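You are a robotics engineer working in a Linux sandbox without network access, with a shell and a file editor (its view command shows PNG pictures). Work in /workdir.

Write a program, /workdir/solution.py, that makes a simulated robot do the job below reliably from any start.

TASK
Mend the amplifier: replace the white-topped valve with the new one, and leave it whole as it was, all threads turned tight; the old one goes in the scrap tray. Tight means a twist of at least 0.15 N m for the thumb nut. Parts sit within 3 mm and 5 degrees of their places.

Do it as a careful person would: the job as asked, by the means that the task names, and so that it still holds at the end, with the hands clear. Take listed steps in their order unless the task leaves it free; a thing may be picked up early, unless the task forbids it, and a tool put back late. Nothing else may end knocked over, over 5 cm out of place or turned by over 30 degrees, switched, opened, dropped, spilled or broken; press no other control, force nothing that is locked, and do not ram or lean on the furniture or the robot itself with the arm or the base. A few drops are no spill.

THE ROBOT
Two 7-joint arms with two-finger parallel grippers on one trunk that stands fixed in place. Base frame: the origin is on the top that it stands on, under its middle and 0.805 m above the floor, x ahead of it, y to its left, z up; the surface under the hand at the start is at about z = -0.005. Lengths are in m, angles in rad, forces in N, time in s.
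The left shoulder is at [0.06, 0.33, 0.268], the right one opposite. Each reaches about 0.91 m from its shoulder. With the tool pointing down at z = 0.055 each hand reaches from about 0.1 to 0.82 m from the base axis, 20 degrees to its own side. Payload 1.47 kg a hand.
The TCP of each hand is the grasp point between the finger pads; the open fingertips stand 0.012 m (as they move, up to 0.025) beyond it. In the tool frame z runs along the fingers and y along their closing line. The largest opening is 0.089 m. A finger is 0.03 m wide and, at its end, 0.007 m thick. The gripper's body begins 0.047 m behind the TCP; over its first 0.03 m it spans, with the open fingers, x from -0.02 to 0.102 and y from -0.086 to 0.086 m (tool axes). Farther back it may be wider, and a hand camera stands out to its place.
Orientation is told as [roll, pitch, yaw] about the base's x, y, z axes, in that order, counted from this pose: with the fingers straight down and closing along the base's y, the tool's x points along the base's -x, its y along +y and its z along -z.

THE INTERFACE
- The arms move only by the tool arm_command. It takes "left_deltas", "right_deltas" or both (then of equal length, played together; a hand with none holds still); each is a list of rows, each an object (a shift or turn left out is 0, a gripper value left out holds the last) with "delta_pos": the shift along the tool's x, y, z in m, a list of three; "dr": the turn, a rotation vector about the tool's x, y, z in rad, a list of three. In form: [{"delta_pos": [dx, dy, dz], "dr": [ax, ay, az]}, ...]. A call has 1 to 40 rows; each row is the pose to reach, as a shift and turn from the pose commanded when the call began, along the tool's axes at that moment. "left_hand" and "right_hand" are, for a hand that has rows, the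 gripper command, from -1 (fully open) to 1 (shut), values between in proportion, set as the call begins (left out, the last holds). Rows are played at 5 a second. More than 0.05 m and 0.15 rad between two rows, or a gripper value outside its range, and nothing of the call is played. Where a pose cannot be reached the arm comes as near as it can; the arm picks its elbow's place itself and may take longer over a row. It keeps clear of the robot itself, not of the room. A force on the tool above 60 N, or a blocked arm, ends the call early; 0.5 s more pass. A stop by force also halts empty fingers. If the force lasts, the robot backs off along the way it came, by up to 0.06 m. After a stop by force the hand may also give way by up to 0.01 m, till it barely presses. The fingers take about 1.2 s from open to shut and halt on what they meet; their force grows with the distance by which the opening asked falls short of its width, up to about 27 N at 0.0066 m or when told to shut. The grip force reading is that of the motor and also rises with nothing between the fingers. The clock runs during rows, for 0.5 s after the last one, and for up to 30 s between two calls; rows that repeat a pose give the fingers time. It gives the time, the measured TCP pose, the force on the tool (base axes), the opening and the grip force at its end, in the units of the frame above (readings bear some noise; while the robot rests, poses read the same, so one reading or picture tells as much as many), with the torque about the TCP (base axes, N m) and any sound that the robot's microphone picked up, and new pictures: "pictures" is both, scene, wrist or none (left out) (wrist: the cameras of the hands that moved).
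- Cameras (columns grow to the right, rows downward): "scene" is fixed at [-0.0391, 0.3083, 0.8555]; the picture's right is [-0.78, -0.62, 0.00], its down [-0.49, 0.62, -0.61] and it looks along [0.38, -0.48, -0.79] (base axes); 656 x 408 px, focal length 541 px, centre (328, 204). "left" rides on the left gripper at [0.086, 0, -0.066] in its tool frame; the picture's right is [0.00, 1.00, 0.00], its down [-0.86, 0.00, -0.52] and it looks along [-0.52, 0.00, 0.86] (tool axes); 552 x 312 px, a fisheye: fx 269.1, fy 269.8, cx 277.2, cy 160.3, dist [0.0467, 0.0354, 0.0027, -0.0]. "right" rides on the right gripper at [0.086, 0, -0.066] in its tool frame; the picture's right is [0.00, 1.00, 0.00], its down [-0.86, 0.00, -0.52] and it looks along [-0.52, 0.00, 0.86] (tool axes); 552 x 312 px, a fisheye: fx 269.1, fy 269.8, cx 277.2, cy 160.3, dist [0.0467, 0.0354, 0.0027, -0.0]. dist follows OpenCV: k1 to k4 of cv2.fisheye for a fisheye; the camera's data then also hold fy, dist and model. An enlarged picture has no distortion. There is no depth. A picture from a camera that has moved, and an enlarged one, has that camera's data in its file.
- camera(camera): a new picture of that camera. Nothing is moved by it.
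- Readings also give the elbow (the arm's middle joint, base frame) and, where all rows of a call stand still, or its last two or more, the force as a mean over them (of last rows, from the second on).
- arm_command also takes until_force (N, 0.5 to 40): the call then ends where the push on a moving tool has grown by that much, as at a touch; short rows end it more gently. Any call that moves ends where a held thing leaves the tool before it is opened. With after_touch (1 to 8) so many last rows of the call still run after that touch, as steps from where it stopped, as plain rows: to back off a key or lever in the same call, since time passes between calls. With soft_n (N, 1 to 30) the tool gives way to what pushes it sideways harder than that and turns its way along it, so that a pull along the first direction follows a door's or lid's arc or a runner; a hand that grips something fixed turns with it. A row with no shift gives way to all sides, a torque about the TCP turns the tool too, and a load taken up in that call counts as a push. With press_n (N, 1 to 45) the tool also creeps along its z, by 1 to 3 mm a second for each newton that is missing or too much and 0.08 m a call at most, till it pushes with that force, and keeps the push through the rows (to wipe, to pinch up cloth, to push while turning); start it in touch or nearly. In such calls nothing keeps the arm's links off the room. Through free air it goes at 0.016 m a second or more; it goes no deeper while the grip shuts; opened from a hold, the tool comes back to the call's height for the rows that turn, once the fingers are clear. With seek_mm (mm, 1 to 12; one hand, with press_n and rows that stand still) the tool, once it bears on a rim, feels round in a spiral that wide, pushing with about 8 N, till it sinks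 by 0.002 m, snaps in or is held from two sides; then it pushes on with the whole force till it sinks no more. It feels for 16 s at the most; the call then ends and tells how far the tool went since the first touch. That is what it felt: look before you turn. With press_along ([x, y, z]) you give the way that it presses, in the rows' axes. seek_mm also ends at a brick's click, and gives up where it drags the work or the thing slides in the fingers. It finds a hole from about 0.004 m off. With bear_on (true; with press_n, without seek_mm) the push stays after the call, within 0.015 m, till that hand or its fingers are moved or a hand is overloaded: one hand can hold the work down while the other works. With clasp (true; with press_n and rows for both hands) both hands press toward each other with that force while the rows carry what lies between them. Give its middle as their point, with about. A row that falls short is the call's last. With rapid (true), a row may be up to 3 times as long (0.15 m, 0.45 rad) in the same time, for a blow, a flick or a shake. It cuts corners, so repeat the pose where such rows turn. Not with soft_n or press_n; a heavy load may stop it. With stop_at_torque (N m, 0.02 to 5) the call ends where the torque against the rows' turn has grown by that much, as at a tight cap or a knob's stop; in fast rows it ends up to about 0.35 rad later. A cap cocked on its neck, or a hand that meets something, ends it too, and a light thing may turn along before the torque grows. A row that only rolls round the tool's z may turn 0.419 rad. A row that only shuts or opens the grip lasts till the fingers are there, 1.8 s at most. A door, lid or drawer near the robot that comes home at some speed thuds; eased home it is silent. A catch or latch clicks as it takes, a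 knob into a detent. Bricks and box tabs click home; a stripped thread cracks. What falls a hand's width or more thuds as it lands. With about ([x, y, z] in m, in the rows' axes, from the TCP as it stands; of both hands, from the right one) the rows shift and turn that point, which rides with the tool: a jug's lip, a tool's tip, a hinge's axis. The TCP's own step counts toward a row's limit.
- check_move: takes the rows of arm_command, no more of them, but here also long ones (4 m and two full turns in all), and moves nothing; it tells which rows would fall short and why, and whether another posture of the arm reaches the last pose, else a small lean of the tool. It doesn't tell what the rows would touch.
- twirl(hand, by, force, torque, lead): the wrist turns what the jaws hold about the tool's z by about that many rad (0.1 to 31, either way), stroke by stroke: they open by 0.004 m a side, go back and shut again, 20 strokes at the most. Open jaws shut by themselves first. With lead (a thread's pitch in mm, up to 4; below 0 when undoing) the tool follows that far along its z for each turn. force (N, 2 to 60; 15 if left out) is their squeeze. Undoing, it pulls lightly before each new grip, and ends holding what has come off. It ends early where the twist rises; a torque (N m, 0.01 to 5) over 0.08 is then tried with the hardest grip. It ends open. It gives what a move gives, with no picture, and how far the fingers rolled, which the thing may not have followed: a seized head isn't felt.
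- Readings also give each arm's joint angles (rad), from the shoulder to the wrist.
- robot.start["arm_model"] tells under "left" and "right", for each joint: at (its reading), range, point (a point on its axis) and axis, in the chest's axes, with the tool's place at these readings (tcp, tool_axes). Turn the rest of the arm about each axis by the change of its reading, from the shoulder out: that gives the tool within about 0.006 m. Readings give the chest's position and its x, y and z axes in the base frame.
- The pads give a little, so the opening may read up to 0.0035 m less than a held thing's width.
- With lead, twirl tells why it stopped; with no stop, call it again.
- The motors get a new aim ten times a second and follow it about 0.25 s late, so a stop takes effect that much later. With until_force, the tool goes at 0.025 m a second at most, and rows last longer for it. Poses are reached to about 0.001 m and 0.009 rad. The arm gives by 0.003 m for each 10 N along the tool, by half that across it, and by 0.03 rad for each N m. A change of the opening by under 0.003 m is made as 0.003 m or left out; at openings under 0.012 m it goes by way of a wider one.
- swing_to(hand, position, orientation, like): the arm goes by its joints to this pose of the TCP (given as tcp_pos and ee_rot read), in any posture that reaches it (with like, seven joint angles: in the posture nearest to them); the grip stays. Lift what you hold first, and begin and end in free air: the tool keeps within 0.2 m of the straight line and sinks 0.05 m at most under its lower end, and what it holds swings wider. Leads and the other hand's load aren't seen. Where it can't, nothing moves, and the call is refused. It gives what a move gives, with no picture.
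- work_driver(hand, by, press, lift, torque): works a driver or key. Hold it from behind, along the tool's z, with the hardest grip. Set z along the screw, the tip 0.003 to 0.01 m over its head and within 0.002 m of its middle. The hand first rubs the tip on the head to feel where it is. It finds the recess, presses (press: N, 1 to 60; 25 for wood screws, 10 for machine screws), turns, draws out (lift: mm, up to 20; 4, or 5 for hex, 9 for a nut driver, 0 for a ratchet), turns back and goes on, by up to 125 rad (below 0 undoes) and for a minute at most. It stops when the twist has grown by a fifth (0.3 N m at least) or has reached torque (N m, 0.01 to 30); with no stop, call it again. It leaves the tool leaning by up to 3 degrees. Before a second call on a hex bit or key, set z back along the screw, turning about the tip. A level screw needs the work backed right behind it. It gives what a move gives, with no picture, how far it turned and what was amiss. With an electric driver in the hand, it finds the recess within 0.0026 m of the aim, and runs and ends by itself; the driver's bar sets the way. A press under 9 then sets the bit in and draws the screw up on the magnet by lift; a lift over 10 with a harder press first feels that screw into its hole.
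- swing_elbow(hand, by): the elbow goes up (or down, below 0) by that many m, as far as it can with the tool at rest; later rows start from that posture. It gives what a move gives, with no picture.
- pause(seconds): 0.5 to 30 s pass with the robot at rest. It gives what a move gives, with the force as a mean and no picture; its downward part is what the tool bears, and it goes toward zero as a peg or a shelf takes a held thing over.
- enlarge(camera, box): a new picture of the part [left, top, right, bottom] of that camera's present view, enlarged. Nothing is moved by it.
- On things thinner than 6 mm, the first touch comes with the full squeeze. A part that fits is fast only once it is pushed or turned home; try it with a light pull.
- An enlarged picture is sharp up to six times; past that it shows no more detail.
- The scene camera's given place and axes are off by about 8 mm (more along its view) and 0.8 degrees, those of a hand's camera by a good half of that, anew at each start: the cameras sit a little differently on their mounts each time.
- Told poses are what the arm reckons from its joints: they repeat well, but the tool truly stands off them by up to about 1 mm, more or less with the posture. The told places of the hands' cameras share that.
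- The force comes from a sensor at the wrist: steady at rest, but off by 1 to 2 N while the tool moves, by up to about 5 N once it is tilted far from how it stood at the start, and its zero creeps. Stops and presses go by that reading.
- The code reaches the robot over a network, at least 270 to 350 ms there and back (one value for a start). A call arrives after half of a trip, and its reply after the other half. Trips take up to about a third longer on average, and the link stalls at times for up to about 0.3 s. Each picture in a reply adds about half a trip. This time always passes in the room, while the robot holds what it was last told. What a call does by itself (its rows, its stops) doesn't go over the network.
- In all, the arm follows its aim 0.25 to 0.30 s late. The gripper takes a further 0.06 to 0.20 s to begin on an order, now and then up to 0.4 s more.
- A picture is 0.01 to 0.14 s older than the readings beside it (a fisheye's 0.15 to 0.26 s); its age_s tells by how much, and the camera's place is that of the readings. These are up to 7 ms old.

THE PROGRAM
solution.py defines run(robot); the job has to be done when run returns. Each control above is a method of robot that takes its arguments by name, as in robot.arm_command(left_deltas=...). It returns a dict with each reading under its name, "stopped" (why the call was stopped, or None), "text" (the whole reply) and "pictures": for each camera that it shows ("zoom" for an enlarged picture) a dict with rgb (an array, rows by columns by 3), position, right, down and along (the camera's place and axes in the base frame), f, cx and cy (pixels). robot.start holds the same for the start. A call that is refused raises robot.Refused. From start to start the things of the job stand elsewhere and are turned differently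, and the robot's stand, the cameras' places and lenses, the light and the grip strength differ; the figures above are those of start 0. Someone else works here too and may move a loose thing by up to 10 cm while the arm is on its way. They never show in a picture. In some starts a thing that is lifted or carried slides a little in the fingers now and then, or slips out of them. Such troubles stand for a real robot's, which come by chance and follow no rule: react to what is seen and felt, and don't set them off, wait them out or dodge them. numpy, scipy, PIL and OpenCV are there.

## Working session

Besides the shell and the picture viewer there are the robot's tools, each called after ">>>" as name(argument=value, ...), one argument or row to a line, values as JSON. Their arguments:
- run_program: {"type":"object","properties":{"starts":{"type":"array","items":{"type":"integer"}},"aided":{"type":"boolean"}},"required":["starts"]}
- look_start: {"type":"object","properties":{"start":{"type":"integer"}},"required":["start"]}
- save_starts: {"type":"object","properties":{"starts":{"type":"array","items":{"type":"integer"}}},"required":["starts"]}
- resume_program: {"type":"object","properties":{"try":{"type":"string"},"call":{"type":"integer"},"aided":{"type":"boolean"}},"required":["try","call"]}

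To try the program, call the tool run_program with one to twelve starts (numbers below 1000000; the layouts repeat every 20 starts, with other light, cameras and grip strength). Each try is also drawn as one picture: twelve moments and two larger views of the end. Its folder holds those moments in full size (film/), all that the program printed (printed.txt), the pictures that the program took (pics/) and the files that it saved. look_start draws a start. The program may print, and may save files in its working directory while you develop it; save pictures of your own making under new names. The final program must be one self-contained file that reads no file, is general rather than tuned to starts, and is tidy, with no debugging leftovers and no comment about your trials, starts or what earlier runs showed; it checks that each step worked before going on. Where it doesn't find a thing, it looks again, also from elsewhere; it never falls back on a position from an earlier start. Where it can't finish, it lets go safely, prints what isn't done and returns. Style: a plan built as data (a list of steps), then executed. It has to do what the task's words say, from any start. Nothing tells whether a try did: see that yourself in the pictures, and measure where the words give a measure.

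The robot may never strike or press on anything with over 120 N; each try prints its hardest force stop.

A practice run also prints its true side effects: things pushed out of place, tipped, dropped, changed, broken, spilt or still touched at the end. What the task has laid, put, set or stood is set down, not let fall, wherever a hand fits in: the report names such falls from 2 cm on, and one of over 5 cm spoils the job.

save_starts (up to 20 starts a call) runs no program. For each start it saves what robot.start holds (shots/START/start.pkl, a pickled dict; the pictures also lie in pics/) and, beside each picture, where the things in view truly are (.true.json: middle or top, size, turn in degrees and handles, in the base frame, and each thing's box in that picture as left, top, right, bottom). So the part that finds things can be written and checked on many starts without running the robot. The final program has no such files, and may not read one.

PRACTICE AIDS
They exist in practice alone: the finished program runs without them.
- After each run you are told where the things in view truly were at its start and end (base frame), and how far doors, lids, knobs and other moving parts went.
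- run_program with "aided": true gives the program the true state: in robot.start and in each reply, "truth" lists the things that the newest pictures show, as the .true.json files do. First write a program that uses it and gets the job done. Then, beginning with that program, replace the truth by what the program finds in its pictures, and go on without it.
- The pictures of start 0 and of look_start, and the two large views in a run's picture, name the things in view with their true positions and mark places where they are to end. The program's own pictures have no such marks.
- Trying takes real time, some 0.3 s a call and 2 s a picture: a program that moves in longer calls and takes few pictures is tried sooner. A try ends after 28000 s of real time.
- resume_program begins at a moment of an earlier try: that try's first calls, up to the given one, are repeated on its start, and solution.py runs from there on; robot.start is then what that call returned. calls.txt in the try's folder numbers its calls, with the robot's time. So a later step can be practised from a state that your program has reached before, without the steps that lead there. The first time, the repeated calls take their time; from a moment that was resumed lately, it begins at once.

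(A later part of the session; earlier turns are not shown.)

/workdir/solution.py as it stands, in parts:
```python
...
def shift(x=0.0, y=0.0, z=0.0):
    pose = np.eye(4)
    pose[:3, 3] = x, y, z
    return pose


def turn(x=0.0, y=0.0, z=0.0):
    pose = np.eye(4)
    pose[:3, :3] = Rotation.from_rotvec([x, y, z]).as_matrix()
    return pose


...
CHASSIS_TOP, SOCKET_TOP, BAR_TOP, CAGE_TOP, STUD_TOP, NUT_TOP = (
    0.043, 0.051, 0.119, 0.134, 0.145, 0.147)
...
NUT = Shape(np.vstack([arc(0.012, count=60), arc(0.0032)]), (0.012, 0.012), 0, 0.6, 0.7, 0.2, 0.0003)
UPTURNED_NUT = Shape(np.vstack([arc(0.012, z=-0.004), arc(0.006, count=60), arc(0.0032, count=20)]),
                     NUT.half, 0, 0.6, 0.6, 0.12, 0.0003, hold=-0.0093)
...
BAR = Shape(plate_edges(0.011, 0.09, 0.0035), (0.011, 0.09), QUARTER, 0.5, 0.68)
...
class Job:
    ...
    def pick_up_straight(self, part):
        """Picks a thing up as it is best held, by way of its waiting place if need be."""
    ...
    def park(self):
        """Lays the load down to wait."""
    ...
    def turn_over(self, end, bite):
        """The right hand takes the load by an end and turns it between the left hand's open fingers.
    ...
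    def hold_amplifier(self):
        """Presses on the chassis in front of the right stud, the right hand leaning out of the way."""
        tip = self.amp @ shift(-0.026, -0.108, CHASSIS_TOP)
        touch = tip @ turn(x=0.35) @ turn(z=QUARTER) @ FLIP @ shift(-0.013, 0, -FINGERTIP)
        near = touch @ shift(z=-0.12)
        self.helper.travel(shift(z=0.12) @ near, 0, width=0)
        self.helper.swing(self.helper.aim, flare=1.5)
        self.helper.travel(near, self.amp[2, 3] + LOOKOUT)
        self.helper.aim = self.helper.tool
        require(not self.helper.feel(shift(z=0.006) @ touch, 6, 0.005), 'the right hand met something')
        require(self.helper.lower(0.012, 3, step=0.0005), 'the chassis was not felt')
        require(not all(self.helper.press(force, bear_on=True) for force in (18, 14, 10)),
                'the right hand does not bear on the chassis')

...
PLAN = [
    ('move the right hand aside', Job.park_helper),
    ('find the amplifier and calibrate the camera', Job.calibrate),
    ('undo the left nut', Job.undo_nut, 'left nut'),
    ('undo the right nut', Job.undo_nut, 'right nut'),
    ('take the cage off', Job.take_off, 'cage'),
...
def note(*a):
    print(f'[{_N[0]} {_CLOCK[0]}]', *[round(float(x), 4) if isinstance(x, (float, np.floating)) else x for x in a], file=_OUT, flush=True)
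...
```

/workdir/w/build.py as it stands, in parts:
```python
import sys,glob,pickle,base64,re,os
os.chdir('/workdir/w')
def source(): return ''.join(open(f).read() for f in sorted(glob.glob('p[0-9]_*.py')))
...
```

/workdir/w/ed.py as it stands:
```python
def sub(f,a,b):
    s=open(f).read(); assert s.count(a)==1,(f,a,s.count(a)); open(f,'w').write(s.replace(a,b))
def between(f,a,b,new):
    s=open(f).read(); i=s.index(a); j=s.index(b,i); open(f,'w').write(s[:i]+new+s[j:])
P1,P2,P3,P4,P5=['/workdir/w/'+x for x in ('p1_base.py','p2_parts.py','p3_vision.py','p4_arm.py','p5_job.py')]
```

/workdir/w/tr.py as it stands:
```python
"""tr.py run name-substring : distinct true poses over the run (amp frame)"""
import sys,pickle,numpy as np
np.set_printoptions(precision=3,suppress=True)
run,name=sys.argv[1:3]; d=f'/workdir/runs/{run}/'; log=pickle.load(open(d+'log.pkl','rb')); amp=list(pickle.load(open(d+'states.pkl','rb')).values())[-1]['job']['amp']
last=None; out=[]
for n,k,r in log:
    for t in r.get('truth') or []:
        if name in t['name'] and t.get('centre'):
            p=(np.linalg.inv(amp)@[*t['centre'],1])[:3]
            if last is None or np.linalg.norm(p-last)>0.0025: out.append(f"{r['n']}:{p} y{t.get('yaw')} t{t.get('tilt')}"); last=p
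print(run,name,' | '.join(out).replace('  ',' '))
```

>>> run_program(
  starts=[254,247,256],
  aided=true,
)

```text
start 254: the program ran to its end; ended at 3553 s after 1783 calls; force stops 2, the hardest at 84 N; side effects: va amp is still touched; picture: runs/035_start254/film.png
truly, at the start (base frame, m): valve cage middle [0.321, 0.053, 0.091], turned -86.0 degrees; preamp valve middle [0.318, 0.097, 0.075], turned -86.0 degrees; new valve middle [0.22, 0.052, 0.013], turned 37.0 degrees; thumb nut middle [0.315, 0.135, 0.143], turned -86.0 degrees; thumb nut middle [0.327, -0.029, 0.143], turned -86.0 degrees; white-topped valve middle [0.321, 0.053, 0.082], turned -86.0 degrees; scrap tray top [0.296, -0.24, 0.006], turned -135.0 degrees; amplifier leaflet middle [0.602, -0.039, 0.137], turned -88.0 degrees; scrap tray middle [0.296, -0.24, 0.015], turned -135.0 degrees; amplifier middle [0.351, 0.055, 0.075], turned -86.0 degrees; amplifier board middle [0.307, 0.042, 0.008], turned -86.0 degrees; open wax tin middle [0.448, -0.379, 0.003], turned -86.0 degrees; felt polishing block middle [0.288, -0.391, 0.011], turned -86.0 degrees; bench tuner switch middle [0.507, 0.342, 0.038], turned to -0.0 degrees (shut 0.0, open 50.0)
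truly, at the end (base frame, m): keeper bar middle [0.338, 0.064, 0.117], turned -83.0 degrees; valve cage middle [0.267, 0.62, 0.039], turned 4.0 degrees; preamp valve middle [0.332, 0.107, 0.075], turned -83.0 degrees; mains valve middle [0.343, 0.02, 0.079], turned -83.0 degrees; new valve middle [0.233, 0.06, 0.013], turned 38.0 degrees; thumb nut middle [0.399, 0.327, 0.009], turned -109.0 degrees; thumb nut middle [0.403, 0.287, 0.009], turned -87.0 degrees; white-topped valve middle [0.338, 0.063, 0.082], turned -83.0 degrees; scrap tray top [0.309, -0.232, 0.006], turned -135.0 degrees; amplifier board middle [0.317, 0.049, 0.008], turned -85.0 degrees; amplifier middle [0.368, 0.067, 0.075], turned -83.0 degrees; scrap tray middle [0.309, -0.232, 0.015], turned -135.0 degrees; cloths drawer middle [0.119, -0.153, -0.135], slid to 0.0 (shut 0.0, open 0.336); amplifier leaflet middle [0.602, -0.039, 0.137], turned -88.0 degrees; bench tuner switch middle [0.507, 0.342, 0.038], turned to -0.0 degrees (shut 0.0, open 50.0); felt polishing block middle [0.288, -0.391, 0.011], turned -86.0 degrees
truly, parts that move: bench tuner switch turns from 0 (shut) to 50 (open) degrees: -0 at the start, -0 to -0 on the way, -0 at the end; battery tester test button slides from 0 (shut) to 4 (open) mm: -0 at the start, -0 to -0 on the way, -0 at the end; cloths drawer slides from 0 (shut) to 336 (open) mm: 0 at the start, 0 to 0 on the way, 0 at the end; height gauge switch turns from 0 (shut) to 50 (open) degrees: -0 at the start, -0 to -0 on the way, -0 at the end; strings drawer slides from 0 (shut) to 336 (open) mm: 0 at the start, 0 to 0 on the way, 0 at the end; height gauge slider slides from 0 (shut) to 58 (open) mm: 0 at the start, 0 to 0 on the way, 0 at the end
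Setback while trying to experiment: what was held slipped out
Setback while trying to experiment: what was held slipped out
Setback while trying to experiment: what was held slipped out
Setback while trying to experiment: what was held slipped out
^^^^^^^^^^^^^^^^^^^^^^^^^^^^^^^^
  File "solution.py", line 1487, in <genexpr>
    if not any(attempt(robot, aim, *actions) for actions in tries):
               ~~~~~~~^^^^^^^^^^^^^^^^^^^^^^
  File "solution.py", line 1601, in attempt
    try: return _attempt(robot, aim, *actions)
                ~~~~~~~~^^^^^^^^^^^^^^^^^^^^^^
  File "solution.py", line 1473, in attempt
    action()
    ~~~~~~^^
  File "solution.py", line 1623, in _experiment
    h.back_off(0.012)
    ~~~~~~~~~~^^^^^^^
  File "solution.py", line 699, in back_off
    self.rest()
    ~~~~~~~~~^^
  File "solution.py", line 713, in rest
    self.read(self.robot.pause(seconds=0.5))
              ~~~~~~~~~~~~~~~~^^^^^^^^^^^^^
  File "solution.py", line 1557, in call
    if _N[0] > 2500 or time.time() > s._t: raise SystemError('budget')
                                           ^^^^^^^^^^^^^^^^^^^^^^^^^^^
SystemError: budget

calls 1783 clock 3552.3 wall 4500 cpu 19

start 247: the program ran to its end; ended at 1355 s after 690 calls; force stops 0; side effects: none; picture: runs/035_start247/film.png
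truly, at the start (base frame, m): valve cage middle [0.323, 0.1, 0.093], turned -85.0 degrees; new valve middle [0.379, -0.086, 0.015], turned 50.0 degrees; thumb nut middle [0.316, 0.182, 0.146], turned 163.0 degrees; thumb nut middle [0.33, 0.018, 0.147], turned -146.0 degrees; scrap tray top [0.214, -0.071, 0.009], turned 164.0 degrees; fret rubber middle [0.591, -0.203, 0.491], turned -89.0 degrees; punch stand middle [0.673, -0.197, 0.502], turned 101.0 degrees; amplifier middle [0.353, 0.103, 0.077], turned -85.0 degrees; amplifier board middle [0.309, 0.089, 0.01], turned -85.0 degrees; amplifier leaflet middle [0.585, 0.009, 0.139], turned -92.0 degrees; bench tuner switch middle [0.505, 0.392, 0.04], turned to -0.0 degrees (shut 0.0, open 50.0); scrap tray middle [0.214, -0.071, 0.017], turned 164.0 degrees
truly, at the end (base frame, m): keeper bar middle [0.327, 0.104, 0.12], turned -84.0 degrees; valve cage middle [0.264, 0.668, 0.041], turned 5.0 degrees; preamp valve middle [0.323, 0.148, 0.077], turned -85.0 degrees; mains valve middle [0.332, 0.06, 0.081], turned -85.0 degrees; new valve middle [0.384, -0.081, 0.015], turned 50.0 degrees; thumb nut middle [0.392, 0.37, 0.011], turned -120.0 degrees; thumb nut middle [0.396, 0.33, 0.011], turned 152.0 degrees; white-topped valve middle [0.327, 0.104, 0.084], turned -85.0 degrees; scrap tray top [0.218, -0.068, 0.009], turned 164.0 degrees; amplifier board middle [0.312, 0.092, 0.01], turned -85.0 degrees; scrap tray middle [0.218, -0.068, 0.017], turned 164.0 degrees; amplifier middle [0.357, 0.107, 0.077], turned -85.0 degrees; amplifier leaflet middle [0.585, 0.009, 0.139], turned -92.0 degrees; cloths drawer middle [0.097, -0.11, -0.133], slid to 0.0266 (shut 0.0, open 0.336); bench tuner switch middle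 [0.505, 0.392, 0.04], turned to -0.0 degrees (shut 0.0, open 50.0); felt polishing block middle [0.296, -0.344, 0.014], turned -85.0 degrees
truly, parts that move: bench tuner switch turns from 0 (shut) to 50 (open) degrees: -0 at the start, -0 to -0 on the way, -0 at the end; battery tester test button slides from 0 (shut) to 4 (open) mm: -0 at the start, -0 to -0 on the way, -0 at the end; cloths drawer slides from 0 (shut) to 336 (open) mm: 26.6 at the start, 26.6 to 26.6 on the way, 26.6 at the end; height gauge switch turns from 0 (shut) to 50 (open) degrees: -0 at the start, -0 to -0 on the way, -0 at the end; strings drawer slides from 0 (shut) to 336 (open) mm: 0 at the start, 0 to 0 on the way, 0 at the end; height gauge slider slides from 0 (shut) to 58 (open) mm: 0 at the start, 0 to 0 on the way, 0 at the end
calls 690 clock 1354.6 wall 1775 cpu 12

start 256: the program ran to its end; ended at 1807 s after 920 calls; force stops 0; side effects: none; picture: runs/035_start256/film.png
truly, at the start (base frame, m): valve cage middle [0.317, 0.074, 0.092], turned -86.0 degrees; preamp valve middle [0.314, 0.118, 0.075], turned -86.0 degrees; mains valve middle [0.32, 0.03, 0.08], turned -86.0 degrees; new valve middle [0.193, 0.008, 0.014], turned -21.0 degrees; thumb nut middle [0.312, 0.156, 0.144], turned -86.0 degrees; thumb nut middle [0.322, -0.007, 0.145], turned -95.0 degrees; white-topped valve middle [0.317, 0.074, 0.082], turned -86.0 degrees; scrap tray top [0.341, -0.196, 0.007], turned 146.0 degrees; amplifier middle [0.347, 0.076, 0.076], turned -86.0 degrees; amplifier leaflet middle [0.583, 0.004, 0.138], turned -90.0 degrees; amplifier board middle [0.303, 0.063, 0.009], turned -86.0 degrees; scrap tray middle [0.341, -0.196, 0.016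], turned 146.0 degrees; bench tuner switch middle [0.507, 0.362, 0.039], turned to -0.0 degrees (shut 0.0, open 50.0); open wax tin middle [0.439, -0.359, 0.004], turned -86.0 degrees; felt polishing block middle [0.279, -0.369, 0.012], turned -86.0 degrees
truly, at the end (base frame, m): keeper bar middle [0.324, 0.08, 0.118], turned -86.0 degrees; valve cage middle [0.272, 0.643, 0.04], turned 3.0 degrees; preamp valve middle [0.321, 0.123, 0.075], turned -86.0 degrees; mains valve middle [0.327, 0.036, 0.08], turned -86.0 degrees; new valve middle [0.201, 0.011, 0.014], turned -21.0 degrees; thumb nut middle [0.394, 0.345, 0.01], turned -110.0 degrees; thumb nut middle [0.398, 0.303, 0.01], turned 3.0 degrees; white-topped valve middle [0.324, 0.08, 0.082], turned -86.0 degrees; scrap tray top [0.347, -0.192, 0.007], turned 146.0 degrees; amplifier board middle [0.308, 0.067, 0.009], turned -86.0 degrees; amplifier middle [0.354, 0.082, 0.076], turned -86.0 degrees; scrap tray middle [0.347, -0.192, 0.016], turned 146.0 degrees; amplifier leaflet middle [0.583, 0.004, 0.138], turned -90.0 degrees; bench tuner switch middle [0.507, 0.362, 0.039], turned to -0.0 degrees (shut 0.0, open 50.0); felt polishing block middle [0.279, -0.369, 0.012], turned -86.0 degrees; open wax tin middle [0.439, -0.359, 0.004], turned -86.0 degrees
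truly, parts that move: bench tuner switch turns from 0 (shut) to 50 (open) degrees: -0 at the start, -0 to -0 on the way, -0 at the end; battery tester test button slides from 0 (shut) to 4 (open) mm: -0 at the start, -0 to -0 on the way, -0 at the end; height gauge switch turns from 0 (shut) to 50 (open) degrees: -0 at the start, -0 to -0 on the way, -0 at the end; height gauge slider slides from 0 (shut) to 58 (open) mm: 0 at the start, 0 to 0 on the way, 0 at the end
Setback while trying to take the cage off: what was held slipped out
Setback while trying to experiment: what was held slipped out
calls 920 clock 1807.0 wall 2315 cpu 19
```

```bash
cd /workdir; for r in runs/035_*; do echo $r; for v in V0 V1 V2; do echo -n " $v n=$(grep -c "EXP $v" $r/notes.txt)"; done; echo; grep 'EXP' $r/notes.txt | grep -v 'False False' | cut -c1-160; grep -B3 'SETBACK exp' $r/notes.txt | grep -E 'EXP|left the tool' | sed -e 's/ T \[[^]]*\]//' -e 's/  */ /g' | cut -c1-260 | head -4; grep -B6 'SETBACK exp' $r/notes.txt | grep EXP | cut -c1-40; done; python3 w/tr.py 035_start256 cage | cut -c1-600
```

```text
runs/035_start247
 V0 n=34 V1 n=34 V2 n=34
runs/035_start254
 V0 n=119 V1 n=119 V2 n=66
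[830 1645.3] EXP V2 False  row 8 (right hand): the force on the tool passed its limit  [-1.8 -1.5  1.7]
[1568 3061.6] EXP V0 False  row 3 (right hand): the force on the tool passed its limit  [-3.4 -1.3  1.7]
[638 1278.3] EXP V2 False False [-10.5 -2.2 15.6]
[639 1279.8] . r [ 0.3022 -0.0541 0.0795] e [ 1.9 -0.4 -6.2] [ 9. -2. -3.] w 0.0059 F [-1.1 0.4 -0.4] q [ 0. -0.2 0.8 2.7 0.9 0.5 1.5] {'until_force': 27.6} ['head pan, tilt: [-0.211, 1.103]', 'stopped in row 3 (right hand): the held thing left the tool; the c
[835 1654.1] EXP V2 False False [-9.5 -3.7 16.6]
[836 1655.4] . r [ 0.3021 -0.0538 0.0795] e [ 0.8 0.2 -5.9] [2. 0. 0.] w 0.0059 F [-1.3 0. -0.8] q [-0.2 -0.2 1. 2.7 1. 0.5 1.4] {'until_force': 28.6} ['head pan, tilt: [-0.211, 1.103]', 'stopped in row 3 (right hand): the held thing left the tool; the command
[638 1278.3] EXP V2 False False [-10.5  
[835 1654.1] EXP V2 False False [-9.5 -3
[1072 2102.4] EXP V2 False False [-6.4 -
[1274 2489.9] EXP V2 False False [-3.5 -
runs/035_start256
 V0 n=51 V1 n=51 V2 n=36
[385 811.5] EXP V2 False False [-6.3 -3.6 18.7]
[386 812.8] . r [ 0.2974 -0.0313 0.0801] e [-0.8 0.2 -6.7] [ 2. -3. -0.] w 0.0061 F [-0.9 -0.1 0.6] q [-0.2 -0.2 1.1 2.7 1. 0.5 1.5] {'until_force': 30.7} ['stopped in row 3 (right hand): the held thing left the tool; the commanded pose is now the measured one
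[385 811.5] EXP V2 False False [-6.3 -3.
035_start256 cage 0:[-0.  -0.   0.089] y-86.0 t0 | 158:[0.  0.001 0.201] y-86.0 t0 | 159:[-0.  -0.   0.216] y-86.0 t0 | 160:[-0.   0.481 0.216] y-69.0 t0 | 162:[0.012 0.487 0.037] y-46.0 t0 | 184:[0.012 0.487 0.062] y-46.0 t0 | 186:[-0.011 0.57  0.16 ] y3.0 t0 | 187:[-0.01  0.569 0.066] y3.0 t0 | 192:[-0.011 0.57  0.061] y3.0 t0 | 193:[-0.01  0.57  0.037] y3.0 t0
```

```bash
cd /workdir && python3 - <<'E'
import sys; sys.path.insert(0,'/workdir/w')
from ed import *
sub(P5,"""        tip = self.amp @ shift(-0.026, -0.108, CHASSIS_TOP)
""","""        tip = self.amp @ shift(-0.026, -0.108, CHASSIS_TOP) @ turn(0, 0.12, 0.15)
""")
E
cat > w/flip.py <<'E'

def _flip_test(job):
    if int(abs(job.eye.error[0]) * 1e9) % 2: return
    note('FLIPTEST')
    bar, nut = job.parts['bar'], job.parts['right nut']
    job.pick_up_straight(bar); job.turn_over(shift(0, -BAR.half[1], -0.003), 0.027); job.park()
    NUT.hold = UPTURNED_NUT.hold
    try:
        job.pick_up_straight(nut); job.turn_over(turn(z=np.pi) @ shift(0, -NUT.half[1], -0.0045), 0.0045)
    finally: NUT.hold = 0
    nut.shape, job.held = UPTURNED_NUT, job.held @ shift(z=0.004); job.park()
PLAN.insert(6, ('flip test', _flip_test))
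E
python3 w/build.py && cat w/flip.py >> solution.py && python3 -m py_compile solution.py
```

```text
1604 lines
```

>>> run_program(
  starts=[260,262,263,265,266,270,274,275,277,279],
  aided=true,
)

```text
start 260: the program ran to its end; ended at 1526 s after 739 calls; force stops 0; side effects: none; picture: runs/036_start260/film.png
truly, at the start (base frame, m): valve cage middle [0.309, 0.062, 0.092], turned -90.0 degrees; preamp valve middle [0.309, 0.106, 0.076], turned -90.0 degrees; mains valve middle [0.308, 0.018, 0.08], turned -90.0 degrees; new valve middle [0.182, 0.005, 0.014], turned -73.0 degrees; thumb nut middle [0.309, 0.144, 0.145], turned 70.0 degrees; thumb nut middle [0.308, -0.02, 0.144], turned -90.0 degrees; white-topped valve middle [0.309, 0.062, 0.083], turned -90.0 degrees; scrap tray top [0.266, -0.227, 0.008], turned 77.0 degrees; guitar slide middle [0.576, 0.239, 0.505], turned -88.0 degrees; amplifier leaflet middle [0.543, -0.048, 0.138], turned -94.0 degrees; bench tuner switch middle [0.518, 0.335, 0.039], turned to -0.0 degrees (shut 0.0, open 50.0); amplifier middle [0.339, 0.062, 0.076], turned -90.0 degrees; scrap tray middle [0.266, -0.227, 0.016], turned 77.0 degrees; amplifier board middle [0.293, 0.052, 0.009], turned -90.0 degrees; battery tester test button middle [0.541, 0.482, 0.037], slid to -0.0 (shut 0.0, open 0.004)
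truly, at the end (base frame, m): valve cage middle [0.31, 0.062, 0.092], turned -90.0 degrees; mains valve middle [0.309, 0.018, 0.08], turned -90.0 degrees; new valve middle [0.309, 0.062, 0.083], turned 178.0 degrees; thumb nut middle [0.309, 0.144, 0.144], turned 86.0 degrees; thumb nut middle [0.308, -0.02, 0.144], turned -144.0 degrees; white-topped valve middle [0.266, -0.223, 0.018], turned 158.0 degrees; scrap tray top [0.266, -0.227, 0.008], turned 77.0 degrees; amplifier middle [0.339, 0.062, 0.076], turned -90.0 degrees; bench tuner switch middle [0.518, 0.335, 0.039], turned to -0.0 degrees (shut 0.0, open 50.0); amplifier board middle [0.294, 0.052, 0.009], turned -90.0 degrees; felt polishing block middle [0.24, -0.378, 0.013], turned -90.0 degrees
truly, parts that move: bench tuner switch turns from 0 (shut) to 50 (open) degrees: -0 at the start, -0 to -0 on the way, -0 at the end; battery tester test button slides from 0 (shut) to 4 (open) mm: -0 at the start, -0 to -0 on the way, -0 at the end; cloths drawer slides from 0 (shut) to 336 (open) mm: 50.4 at the start, 50.4 to 50.4 on the way, 50.4 at the end; height gauge switch turns from 0 (shut) to 50 (open) degrees: -0 at the start, -0 to -0 on the way, -0 at the end; height gauge slider slides from 0 (shut) to 58 (open) mm: 0 at the start, 0 to 0 on the way, 0 at the end
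Setback while trying to put the old valve in the scrap tray: the old valve is not where it was
Setback while trying to set the right nut on: the right nut does not go on
The amplifier is mended and the old valve is in the scrap tray.
calls 739 clock 1526.3 wall 2226 cpu 57

start 262: the program ran to its end; ended at 1655 s after 753 calls; force stops 0; side effects: none; picture: runs/036_start262/film.png
truly, at the start (base frame, m): valve cage middle [0.299, 0.121, 0.092], turned -92.0 degrees; new valve middle [0.318, -0.04, 0.014], turned 82.0 degrees; thumb nut middle [0.302, 0.203, 0.144], turned -92.0 degrees; thumb nut middle [0.297, 0.04, 0.145], turned 117.0 degrees; scrap tray top [0.234, -0.164, 0.008], turned -94.0 degrees; amplifier middle [0.329, 0.121, 0.076], turned -92.0 degrees; guitar slide middle [0.631, 0.413, 0.505], turned -89.0 degrees; bench tuner switch middle [0.514, 0.391, 0.039], turned to -0.0 degrees (shut 0.0, open 50.0); amplifier board middle [0.284, 0.112, 0.009], turned -92.0 degrees; amplifier leaflet middle [0.528, 0.008, 0.138], turned -96.0 degrees; battery tester test button middle [0.541, 0.537, 0.036], slid to -0.0 (shut 0.0, open 0.004); scrap tray middle [0.234, -0.164, 0.016], turned -94.0 degrees
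truly, at the end (base frame, m): valve cage middle [0.3, 0.122, 0.092], turned -92.0 degrees; thumb nut middle [0.302, 0.204, 0.144], turned 73.0 degrees; thumb nut middle [0.297, 0.04, 0.144], turned -11.0 degrees; white-topped valve middle [0.233, -0.161, 0.018], turned 6.0 degrees; scrap tray top [0.234, -0.164, 0.008], turned -94.0 degrees; amplifier middle [0.329, 0.121, 0.076], turned -92.0 degrees; amplifier board middle [0.284, 0.112, 0.009], turned -92.0 degrees; bench tuner switch middle [0.514, 0.391, 0.039], turned to -0.0 degrees (shut 0.0, open 50.0); amplifier leaflet middle [0.528, 0.008, 0.138], turned -96.0 degrees
truly, parts that move: bench tuner switch turns from 0 (shut) to 50 (open) degrees: -0 at the start, -0 to -0 on the way, -0 at the end; battery tester test button slides from 0 (shut) to 4 (open) mm: -0 at the start, -0 to -0 on the way, -0 at the end; cloths drawer slides from 0 (shut) to 336 (open) mm: 34.8 at the start, 34.8 to 34.8 on the way, 34.8 at the end; height gauge switch turns from 0 (shut) to 50 (open) degrees: -0 at the start, -0 to -0 on the way, -0 at the end; strings drawer slides from 0 (shut) to 336 (open) mm: 0 at the start, 0 to 0 on the way, 0 at the end; height gauge slider slides from 0 (shut) to 58 (open) mm: 0 at the start, 0 to 0 on the way, 0 at the end
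Setback while trying to put the old valve in the scrap tray: the old valve is not where it was
The amplifier is mended and the old valve is in the scrap tray.
calls 753 clock 1654.8 wall 2409 cpu 66

start 263: the program ran to its end; ended at 1582 s after 716 calls; force stops 0; side effects: none; picture: runs/036_start263/film.png
truly, at the start (base frame, m): valve cage middle [0.357, 0.126, 0.09], turned -93.0 degrees; new valve middle [0.215, -0.069, 0.012], turned -8.0 degrees; thumb nut middle [0.361, 0.208, 0.143], turned 1.0 degrees; thumb nut middle [0.353, 0.044, 0.144], turned 177.0 degrees; scrap tray top [0.356, -0.18, 0.006], turned -93.0 degrees; fret file middle [0.588, 0.029, 0.48], turned -100.0 degrees; guitar slide middle [0.632, 0.29, 0.503], turned -91.0 degrees; guitar slide middle [0.629, 0.232, 0.503], turned -94.0 degrees; guitar slide middle [0.633, 0.353, 0.503], turned -90.0 degrees; punch stand middle [0.67, -0.231, 0.499], turned 83.0 degrees; bushing drift middle [0.677, -0.171, 0.546], turned 83.0 degrees; rosewood fingerboard blank middle [0.695, 0.065, 0.479], turned -93.0 degrees; pin punch middle [0.672, -0.211, 0.546], turned 83.0 degrees; guitar slide middle [0.638, 0.411, 0.503], turned -94.0 degrees; centre punch middle [0.667, -0.25, 0.546], turned 83.0 degrees; guitar slide middle [0.691, 0.287, 0.503], turned -93.0 degrees
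truly, at the end (base frame, m): valve cage middle [0.359, 0.126, 0.09], turned -93.0 degrees; new valve middle [0.358, 0.125, 0.081], turned -154.0 degrees; thumb nut middle [0.362, 0.207, 0.142], turned 2.0 degrees; thumb nut middle [0.354, 0.044, 0.142], turned 137.0 degrees; white-topped valve middle [0.361, -0.181, 0.016], turned 167.0 degrees; scrap tray top [0.357, -0.18, 0.006], turned -93.0 degrees; amplifier middle [0.388, 0.124, 0.074], turned -93.0 degrees; guitar slide middle [0.629, 0.232, 0.503], turned -94.0 degrees; guitar slide middle [0.632, 0.29, 0.503], turned -91.0 degrees; fret file middle [0.588, 0.029, 0.48], turned -100.0 degrees; guitar slide middle [0.633, 0.353, 0.503], turned -90.0 degrees; amplifier board middle [0.343, 0.116, 0.007], turned -93.0 degrees; guitar slide middle [0.638, 0.411, 0.503], turned -94.0 degrees; guitar slide middle [0.689, 0.229, 0.503], turned -94.0 degrees; guitar slide middle [0.691, 0.287, 0.503], turned -93.0 degrees; guitar slide middle [0.641, 0.472, 0.503], turned -94.0 degrees
truly, parts that move: bench tuner switch turns from 0 (shut) to 50 (open) degrees: -0 at the start, -0 to -0 on the way, -0 at the end; battery tester test button slides from 0 (shut) to 4 (open) mm: -0 at the start, -0 to -0 on the way, -0 at the end; cloths drawer slides from 0 (shut) to 336 (open) mm: 56.5 at the start, 56.5 to 56.5 on the way, 56.5 at the end; height gauge switch turns from 0 (shut) to 50 (open) degrees: -0 at the start, -0 to -0 on the way, -0 at the end; strings drawer slides from 0 (shut) to 336 (open) mm: 57.7 at the start, 57.7 to 57.7 on the way, 57.7 at the end; height gauge slider slides from 0 (shut) to 58 (open) mm: 0 at the start, 0 to 0 on the way, 0 at the end
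The amplifier is mended and the old valve is in the scrap tray.
calls 716 clock 1582.1 wall 2280 cpu 61

start 265: the program ran to its end; ended at 1398 s after 638 calls; force stops 0; side effects: none; picture: runs/036_start265/film.png
truly, at the start (base frame, m): 
truly, at the end (base frame, m): 
truly, parts that move: bench tuner switch turns from 0 (shut) to 50 (open) degrees: -0 at the start, -0 to -0 on the way, -0 at the end; battery tester test button slides from 0 (shut) to 4 (open) mm: -0 at the start, -0 to -0 on the way, -0 at the end; height gauge switch turns from 0 (shut) to 50 (open) degrees: -0 at the start, -0 to -0 on the way, -0 at the end; height gauge slider slides from 0 (shut) to 58 (open) mm: 0 at the start, 0 to 0 on the way, 0 at the end
The amplifier is mended and the old valve is in the scrap tray.
calls 638 clock 1398.0 wall 2183 cpu 49

start 266: the program ran to its end; ended at 1564 s after 698 calls; force stops 0; side effects: none; picture: runs/036_start266/film.png
truly, at the start (base frame, m): valve cage middle [0.315, 0.054, 0.092], turned -87.0 degrees; preamp valve middle [0.312, 0.098, 0.076], turned -87.0 degrees; new valve middle [0.264, -0.206, 0.014], turned 72.0 degrees; thumb nut middle [0.31, 0.136, 0.146], turned -147.0 degrees; thumb nut middle [0.319, -0.028, 0.145], turned -109.0 degrees; white-topped valve middle [0.315, 0.054, 0.083], turned -87.0 degrees; scrap tray top [0.368, -0.199, 0.008], turned -47.0 degrees; amplifier middle [0.345, 0.056, 0.076], turned -87.0 degrees; scrap tray middle [0.368, -0.199, 0.016], turned -47.0 degrees; amplifier board middle [0.3, 0.043, 0.009], turned -87.0 degrees; bench tuner switch middle [0.507, 0.34, 0.039], turned to -0.0 degrees (shut 0.0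, open 50.0); amplifier leaflet middle [0.607, -0.062, 0.138], turned -87.0 degrees; felt polishing block middle [0.273, -0.389, 0.013], turned -87.0 degrees; open wax tin middle [0.433, -0.38, 0.005], turned -87.0 degrees
truly, at the end (base frame, m): valve cage middle [0.315, 0.054, 0.092], turned -87.0 degrees; new valve middle [0.314, 0.054, 0.083], turned -148.0 degrees; thumb nut middle [0.31, 0.136, 0.144], turned 83.0 degrees; thumb nut middle [0.319, -0.028, 0.144], turned 12.0 degrees; white-topped valve middle [0.369, -0.197, 0.018], turned 153.0 degrees; scrap tray top [0.368, -0.199, 0.008], turned -47.0 degrees; amplifier middle [0.345, 0.056, 0.076], turned -87.0 degrees; bench tuner switch middle [0.507, 0.34, 0.039], turned to -0.0 degrees (shut 0.0, open 50.0); amplifier board middle [0.3, 0.043, 0.009], turned -87.0 degrees; felt polishing block middle [0.273, -0.389, 0.013], turned -87.0 degrees
truly, parts that move: bench tuner switch turns from 0 (shut) to 50 (open) degrees: -0 at the start, -0 to -0 on the way, -0 at the end; battery tester test button slides from 0 (shut) to 4 (open) mm: -0 at the start, -0 to -0 on the way, -0 at the end; height gauge switch turns from 0 (shut) to 50 (open) degrees: -0 at the start, -0 to -0 on the way, -0 at the end; height gauge slider slides from 0 (shut) to 58 (open) mm: 0 at the start, 0 to 0 on the way, 0 at the end
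The amplifier is mended and the old valve is in the scrap tray.
calls 698 clock 1563.4 wall 2244 cpu 57

start 270: the program ran to its end; ended at 1738 s after 785 calls; force stops 0; side effects: none; picture: runs/036_start270/film.png
truly, at the start (base frame, m): valve cage middle [0.341, 0.165, 0.092], turned -89.0 degrees; preamp valve middle [0.34, 0.209, 0.075], turned -89.0 degrees; mains valve middle [0.341, 0.121, 0.08], turned -89.0 degrees; new valve middle [0.253, 0.064, 0.014], turned 84.0 degrees; thumb nut middle [0.339, 0.247, 0.144], turned -89.0 degrees; thumb nut middle [0.342, 0.083, 0.144], turned -89.0 degrees; white-topped valve middle [0.341, 0.165, 0.082], turned -89.0 degrees; scrap tray top [0.303, -0.125, 0.007], turned -111.0 degrees; punch stand middle [0.671, -0.197, 0.5], turned 82.0 degrees; amplifier leaflet middle [0.607, 0.038, 0.138], turned -89.0 degrees; scrap tray middle [0.303, -0.125, 0.016], turned -111.0 degrees; amplifier middle [0.371, 0.165, 0.076], turned -89.0 degrees; open wax tin middle [0.443, -0.274, 0.004], turned -89.0 degrees
truly, at the end (base frame, m): valve cage middle [0.342, 0.164, 0.092], turned -89.0 degrees; preamp valve middle [0.341, 0.209, 0.075], turned -89.0 degrees; mains valve middle [0.342, 0.121, 0.08], turned -89.0 degrees; new valve middle [0.341, 0.165, 0.082], turned -150.0 degrees; thumb nut middle [0.34, 0.247, 0.144], turned 61.0 degrees; thumb nut middle [0.343, 0.083, 0.144], turned -134.0 degrees; white-topped valve middle [0.305, -0.123, 0.017], turned 150.0 degrees; scrap tray top [0.303, -0.125, 0.007], turned -111.0 degrees; amplifier middle [0.371, 0.165, 0.076], turned -89.0 degrees; amplifier board middle [0.326, 0.154, 0.009], turned -89.0 degrees; bench tuner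 switch middle [0.543, 0.443, 0.039], turned to -0.0 degrees (shut 0.0, open 50.0)
truly, parts that move: bench tuner switch turns from 0 (shut) to 50 (open) degrees: -0 at the start, -0 to -0 on the way, -0 at the end; battery tester test button slides from 0 (shut) to 4 (open) mm: -0 at the start, -0 to -0 on the way, -0 at the end; cloths drawer slides from 0 (shut) to 336 (open) mm: 30.5 at the start, 30.5 to 30.5 on the way, 30.5 at the end; height gauge switch turns from 0 (shut) to 50 (open) degrees: -0 at the start, -0 to -0 on the way, -0 at the end; height gauge slider slides from 0 (shut) to 58 (open) mm: 0 at the start, 0 to 0 on the way, 0 at the end
Setback while trying to flip test: the right nut is not where it was
The amplifier is mended and the old valve is in the scrap tray.
calls 785 clock 1737.4 wall 2507 cpu 66

start 274: the program ran to its end; ended at 1631 s after 762 calls; force stops 0; side effects: none; picture: runs/036_start274/film.png
truly, at the start (base frame, m): valve cage middle [0.321, 0.053, 0.091], turned -86.0 degrees; preamp valve middle [0.317, 0.097, 0.075], turned -86.0 degrees; mains valve middle [0.324, 0.009, 0.079], turned -86.0 degrees; new valve middle [0.22, 0.052, 0.013], turned 37.0 degrees; thumb nut middle [0.315, 0.135, 0.143], turned -86.0 degrees; thumb nut middle [0.327, -0.029, 0.143], turned -86.0 degrees; white-topped valve middle [0.321, 0.053, 0.082], turned -86.0 degrees; scrap tray top [0.296, -0.24, 0.006], turned -135.0 degrees; guitar slide middle [0.563, 0.371, 0.503], turned -87.0 degrees; scrap tray middle [0.296, -0.24, 0.015], turned -135.0 degrees; guitar slide middle [0.558, 0.432, 0.503], turned -87.0 degrees; punch stand middle [0.68, -0.281, 0.499], turned 93.0 degrees; amplifier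 middle [0.351, 0.055, 0.075], turned -86.0 degrees; amplifier leaflet middle [0.602, -0.039, 0.137], turned -88.0 degrees; guitar slide middle [0.617, 0.437, 0.503], turned -86.0 degrees; felt polishing block middle [0.289, -0.391, 0.011], turned -86.0 degrees
truly, at the end (base frame, m): valve cage middle [0.321, 0.053, 0.091], turned -86.0 degrees; new valve middle [0.321, 0.053, 0.082], turned -147.0 degrees; thumb nut middle [0.315, 0.134, 0.143], turned -163.0 degrees; thumb nut middle [0.327, -0.029, 0.143], turned -72.0 degrees; white-topped valve middle [0.3, -0.238, 0.017], turned 145.0 degrees; scrap tray top [0.297, -0.24, 0.006], turned -135.0 degrees; guitar slide middle [0.563, 0.371, 0.503], turned -87.0 degrees; guitar slide middle [0.558, 0.432, 0.503], turned -87.0 degrees; amplifier middle [0.351, 0.055, 0.075], turned -86.0 degrees; bench tuner switch middle [0.507, 0.342, 0.038], turned to -0.0 degrees (shut 0.0, open 50.0); guitar slide middle [0.617, 0.437, 0.503], turned -86.0 degrees; amplifier board middle [0.307, 0.042, 0.008], turned -86.0 degrees; felt polishing block middle [0.289, -0.391, 0.011], turned -86.0 degrees
truly, parts that move: bench tuner switch turns from 0 (shut) to 50 (open) degrees: -0 at the start, -0 to -0 on the way, -0 at the end; battery tester test button slides from 0 (shut) to 4 (open) mm: -0 at the start, -0 to -0 on the way, -0 at the end; height gauge switch turns from 0 (shut) to 50 (open) degrees: -0 at the start, -0 to -0 on the way, -0 at the end; strings drawer slides from 0 (shut) to 336 (open) mm: 0 at the start, 0 to 0 on the way, 0 at the end; height gauge slider slides from 0 (shut) to 58 (open) mm: 0 at the start, 0 to 0 on the way, 0 at the end
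Setback while trying to flip test: the bar is not where it was
The amplifier is mended and the old valve is in the scrap tray.
calls 762 clock 1631.3 wall 2361 cpu 65

start 275: the program ran to its end; ended at 1628 s after 732 calls; force stops 0; side effects: none; picture: runs/036_start275/film.png
truly, at the start (base frame, m): 
truly, at the end (base frame, m): valve cage middle [0.342, 0.005, 0.088], turned -93.0 degrees; new valve middle [0.341, 0.005, 0.079], turned -3.0 degrees; thumb nut middle [0.345, 0.087, 0.14], turned 174.0 degrees; thumb nut middle [0.338, -0.077, 0.14], turned 11.0 degrees; white-topped valve middle [0.198, -0.14, 0.014], turned -44.0 degrees; scrap tray top [0.201, -0.141, 0.004], turned -103.0 degrees; guitar slide middle [0.619, 0.355, 0.501], turned -93.0 degrees; felt polishing block middle [0.259, -0.433, 0.009], turned -92.0 degrees; amplifier middle [0.371, 0.004, 0.072], turned -92.0 degrees; fret file middle [0.589, -0.059, 0.478], turned -98.0 degrees; bench tuner switch middle [0.559, 0.271, 0.035], turned to -0.0 degrees (shut 0.0, open 50.0); fret rubber middle [0.581, -0.295, 0.483], turned -105.0 degrees; amplifier board middle [0.327, -0.005, 0.005], turned -92.0 degrees; open wax tin middle [0.419, -0.439, 0.001], turned 88.0 degrees
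truly, parts that move: bench tuner switch turns from 0 (shut) to 50 (open) degrees: -0 at the start, -0 to -0 on the way, -0 at the end; battery tester test button slides from 0 (shut) to 4 (open) mm: -0 at the start, -0 to -0 on the way, -0 at the end; height gauge switch turns from 0 (shut) to 50 (open) degrees: -0 at the start, -0 to -0 on the way, -0 at the end; strings drawer slides from 0 (shut) to 336 (open) mm: 0 at the start, 0 to 0 on the way, 0 at the end; height gauge slider slides from 0 (shut) to 58 (open) mm: 0 at the start, 0 to 0 on the way, 0 at the end
The amplifier is mended and the old valve is in the scrap tray.
calls 732 clock 1627.4 wall 2390 cpu 56

start 277: the program ran to its end; ended at 1297 s after 603 calls; force stops 0; side effects: none; picture: runs/036_start277/film.png
truly, at the start (base frame, m): valve cage middle [0.324, 0.173, 0.097], turned -92.0 degrees; preamp valve middle [0.326, 0.217, 0.081], turned -92.0 degrees; mains valve middle [0.322, 0.129, 0.085], turned -92.0 degrees; new valve middle [0.19, -0.043, 0.019], turned 80.0 degrees; thumb nut middle [0.327, 0.255, 0.151], turned 121.0 degrees; thumb nut middle [0.321, 0.091, 0.15], turned 166.0 degrees; white-topped valve middle [0.324, 0.173, 0.088], turned -92.0 degrees; scrap tray top [0.364, -0.059, 0.013], turned -76.0 degrees; fret file middle [0.582, 0.064, 0.487], turned -98.0 degrees; punch stand middle [0.632, -0.176, 0.506], turned 85.0 degrees; guitar slide middle [0.595, 0.283, 0.51], turned -93.0 degrees; bushing drift middle [0.637, -0.117, 0.553], turned 85.0 degrees; guitar slide middle [0.597, 0.34, 0.51], turned -90.0 degrees; scrap tray middle [0.364, -0.059, 0.021], turned -76.0 degrees; guitar slide middle [0.597, 0.403, 0.51], turned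 -89.0 degrees; amplifier leaflet middle [0.598, 0.047, 0.143], turned -96.0 degrees
truly, at the end (base frame, m): valve cage middle [0.324, 0.173, 0.097], turned -93.0 degrees; preamp valve middle [0.326, 0.217, 0.081], turned -92.0 degrees; mains valve middle [0.322, 0.129, 0.085], turned -92.0 degrees; new valve middle [0.324, 0.173, 0.088], turned 177.0 degrees; thumb nut middle [0.327, 0.255, 0.149], turned 124.0 degrees; thumb nut middle [0.321, 0.091, 0.149], turned 67.0 degrees; white-topped valve middle [0.361, -0.056, 0.023], turned 164.0 degrees; scrap tray top [0.364, -0.059, 0.013], turned -76.0 degrees; amplifier middle [0.354, 0.172, 0.081], turned -92.0 degrees; guitar slide middle [0.595, 0.283, 0.51], turned -93.0 degrees; guitar slide middle [0.597, 0.34, 0.51], turned -90.0 degrees; fret file middle [0.582, 0.064, 0.487], turned -98.0 degrees; amplifier board middle [0.309, 0.163, 0.014], turned -92.0 degrees; guitar slide middle [0.597, 0.403, 0.51], turned -89.0 degrees; guitar slide middle [0.655, 0.28, 0.51], turned -93.0 degrees; guitar slide middle [0.656, 0.338, 0.51], turned -92.0 degrees
truly, parts that move: bench tuner switch turns from 0 (shut) to 50 (open) degrees: -0 at the start, -0 to -0 on the way, -0 at the end; battery tester test button slides from 0 (shut) to 4 (open) mm: -0 at the start, -0 to -0 on the way, -0 at the end; height gauge switch turns from 0 (shut) to 50 (open) degrees: -0 at the start, -0 to -0 on the way, -0 at the end; height gauge slider slides from 0 (shut) to 58 (open) mm: 0 at the start, 0 to 0 on the way, 0 at the end
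The amplifier is mended and the old valve is in the scrap tray.
calls 603 clock 1297.2 wall 1934 cpu 52

start 279: the program ran to its end; ended at 1532 s after 710 calls; force stops 0; side effects: none; picture: runs/036_start279/film.png
truly, at the start (base frame, m): valve cage middle [0.294, 0.05, 0.088], turned -86.0 degrees; new valve middle [0.233, -0.035, 0.01], turned -25.0 degrees; thumb nut middle [0.288, 0.131, 0.141], turned -111.0 degrees; thumb nut middle [0.3, -0.032, 0.141], turned 57.0 degrees; white-topped valve middle [0.294, 0.05, 0.078], turned -86.0 degrees; scrap tray top [0.323, -0.21, 0.003], turned -67.0 degrees; fret rubber middle [0.552, -0.256, 0.483], turned -92.0 degrees; guitar slide middle [0.55, 0.19, 0.5], turned -86.0 degrees; fret file middle [0.549, 0.044, 0.478], turned -85.0 degrees; guitar slide middle [0.61, 0.194, 0.5], turned -87.0 degrees; guitar slide middle [0.604, 0.252, 0.5], turned -85.0 degrees; amplifier middle [0.323, 0.052, 0.072], turned -86.0 degrees; guitar slide middle [0.531, 0.428, 0.5], turned -87.0 degrees; punch stand middle [0.651, -0.299, 0.496], turned 99.0 degrees; bushing drift middle [0.641, -0.24, 0.543], turned 99.0 degrees; rosewood fingerboard blank middle [0.631, 0.012, 0.476], turned -85.0 degrees
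truly, at the end (base frame, m): valve cage middle [0.295, 0.049, 0.088], turned -86.0 degrees; new valve middle [0.294, 0.049, 0.078], turned -147.0 degrees; thumb nut middle [0.288, 0.131, 0.14], turned -79.0 degrees; thumb nut middle [0.3, -0.032, 0.14], turned -2.0 degrees; white-topped valve middle [0.323, -0.211, 0.014], turned -27.0 degrees; scrap tray top [0.323, -0.21, 0.003], turned -67.0 degrees; guitar slide middle [0.539, 0.309, 0.5], turned -83.0 degrees; guitar slide middle [0.537, 0.368, 0.5], turned -87.0 degrees; guitar slide middle [0.531, 0.428, 0.5], turned -87.0 degrees; amplifier middle [0.324, 0.052, 0.072], turned -86.0 degrees; bench tuner switch middle [0.48, 0.339, 0.035], turned to -0.0 degrees (shut 0.0, open 50.0); amplifier board middle [0.28, 0.038, 0.005], turned -86.0 degrees; rosewood fingerboard blank middle [0.631, 0.012, 0.476], turned -85.0 degrees; felt polishing block middle [0.261, -0.394, 0.008], turned -86.0 degrees; fret rubber middle [0.552, -0.256, 0.483], turned -92.0 degrees; battery tester test button middle [0.492, 0.487, 0.032], slid to -0.0 (shut 0.0, open 0.004)
truly, parts that move: bench tuner switch turns from 0 (shut) to 50 (open) degrees: -0 at the start, -0 to -0 on the way, -0 at the end; battery tester test button slides from 0 (shut) to 4 (open) mm: -0 at the start, -0 to -0 on the way, -0 at the end; cloths drawer slides from 0 (shut) to 336 (open) mm: 0 at the start, 0 to 0 on the way, 0 at the end; height gauge switch turns from 0 (shut) to 50 (open) degrees: -0 at the start, -0 to -0 on the way, -0 at the end; strings drawer slides from 0 (shut) to 336 (open) mm: 0 at the start, 0 to 0 on the way, 0 at the end; height gauge slider slides from 0 (shut) to 58 (open) mm: 0 at the start, 0 to 0 on the way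, 0 at the end
The amplifier is mended and the old valve is in the scrap tray.
calls 710 clock 1531.5 wall 2200 cpu 61
```

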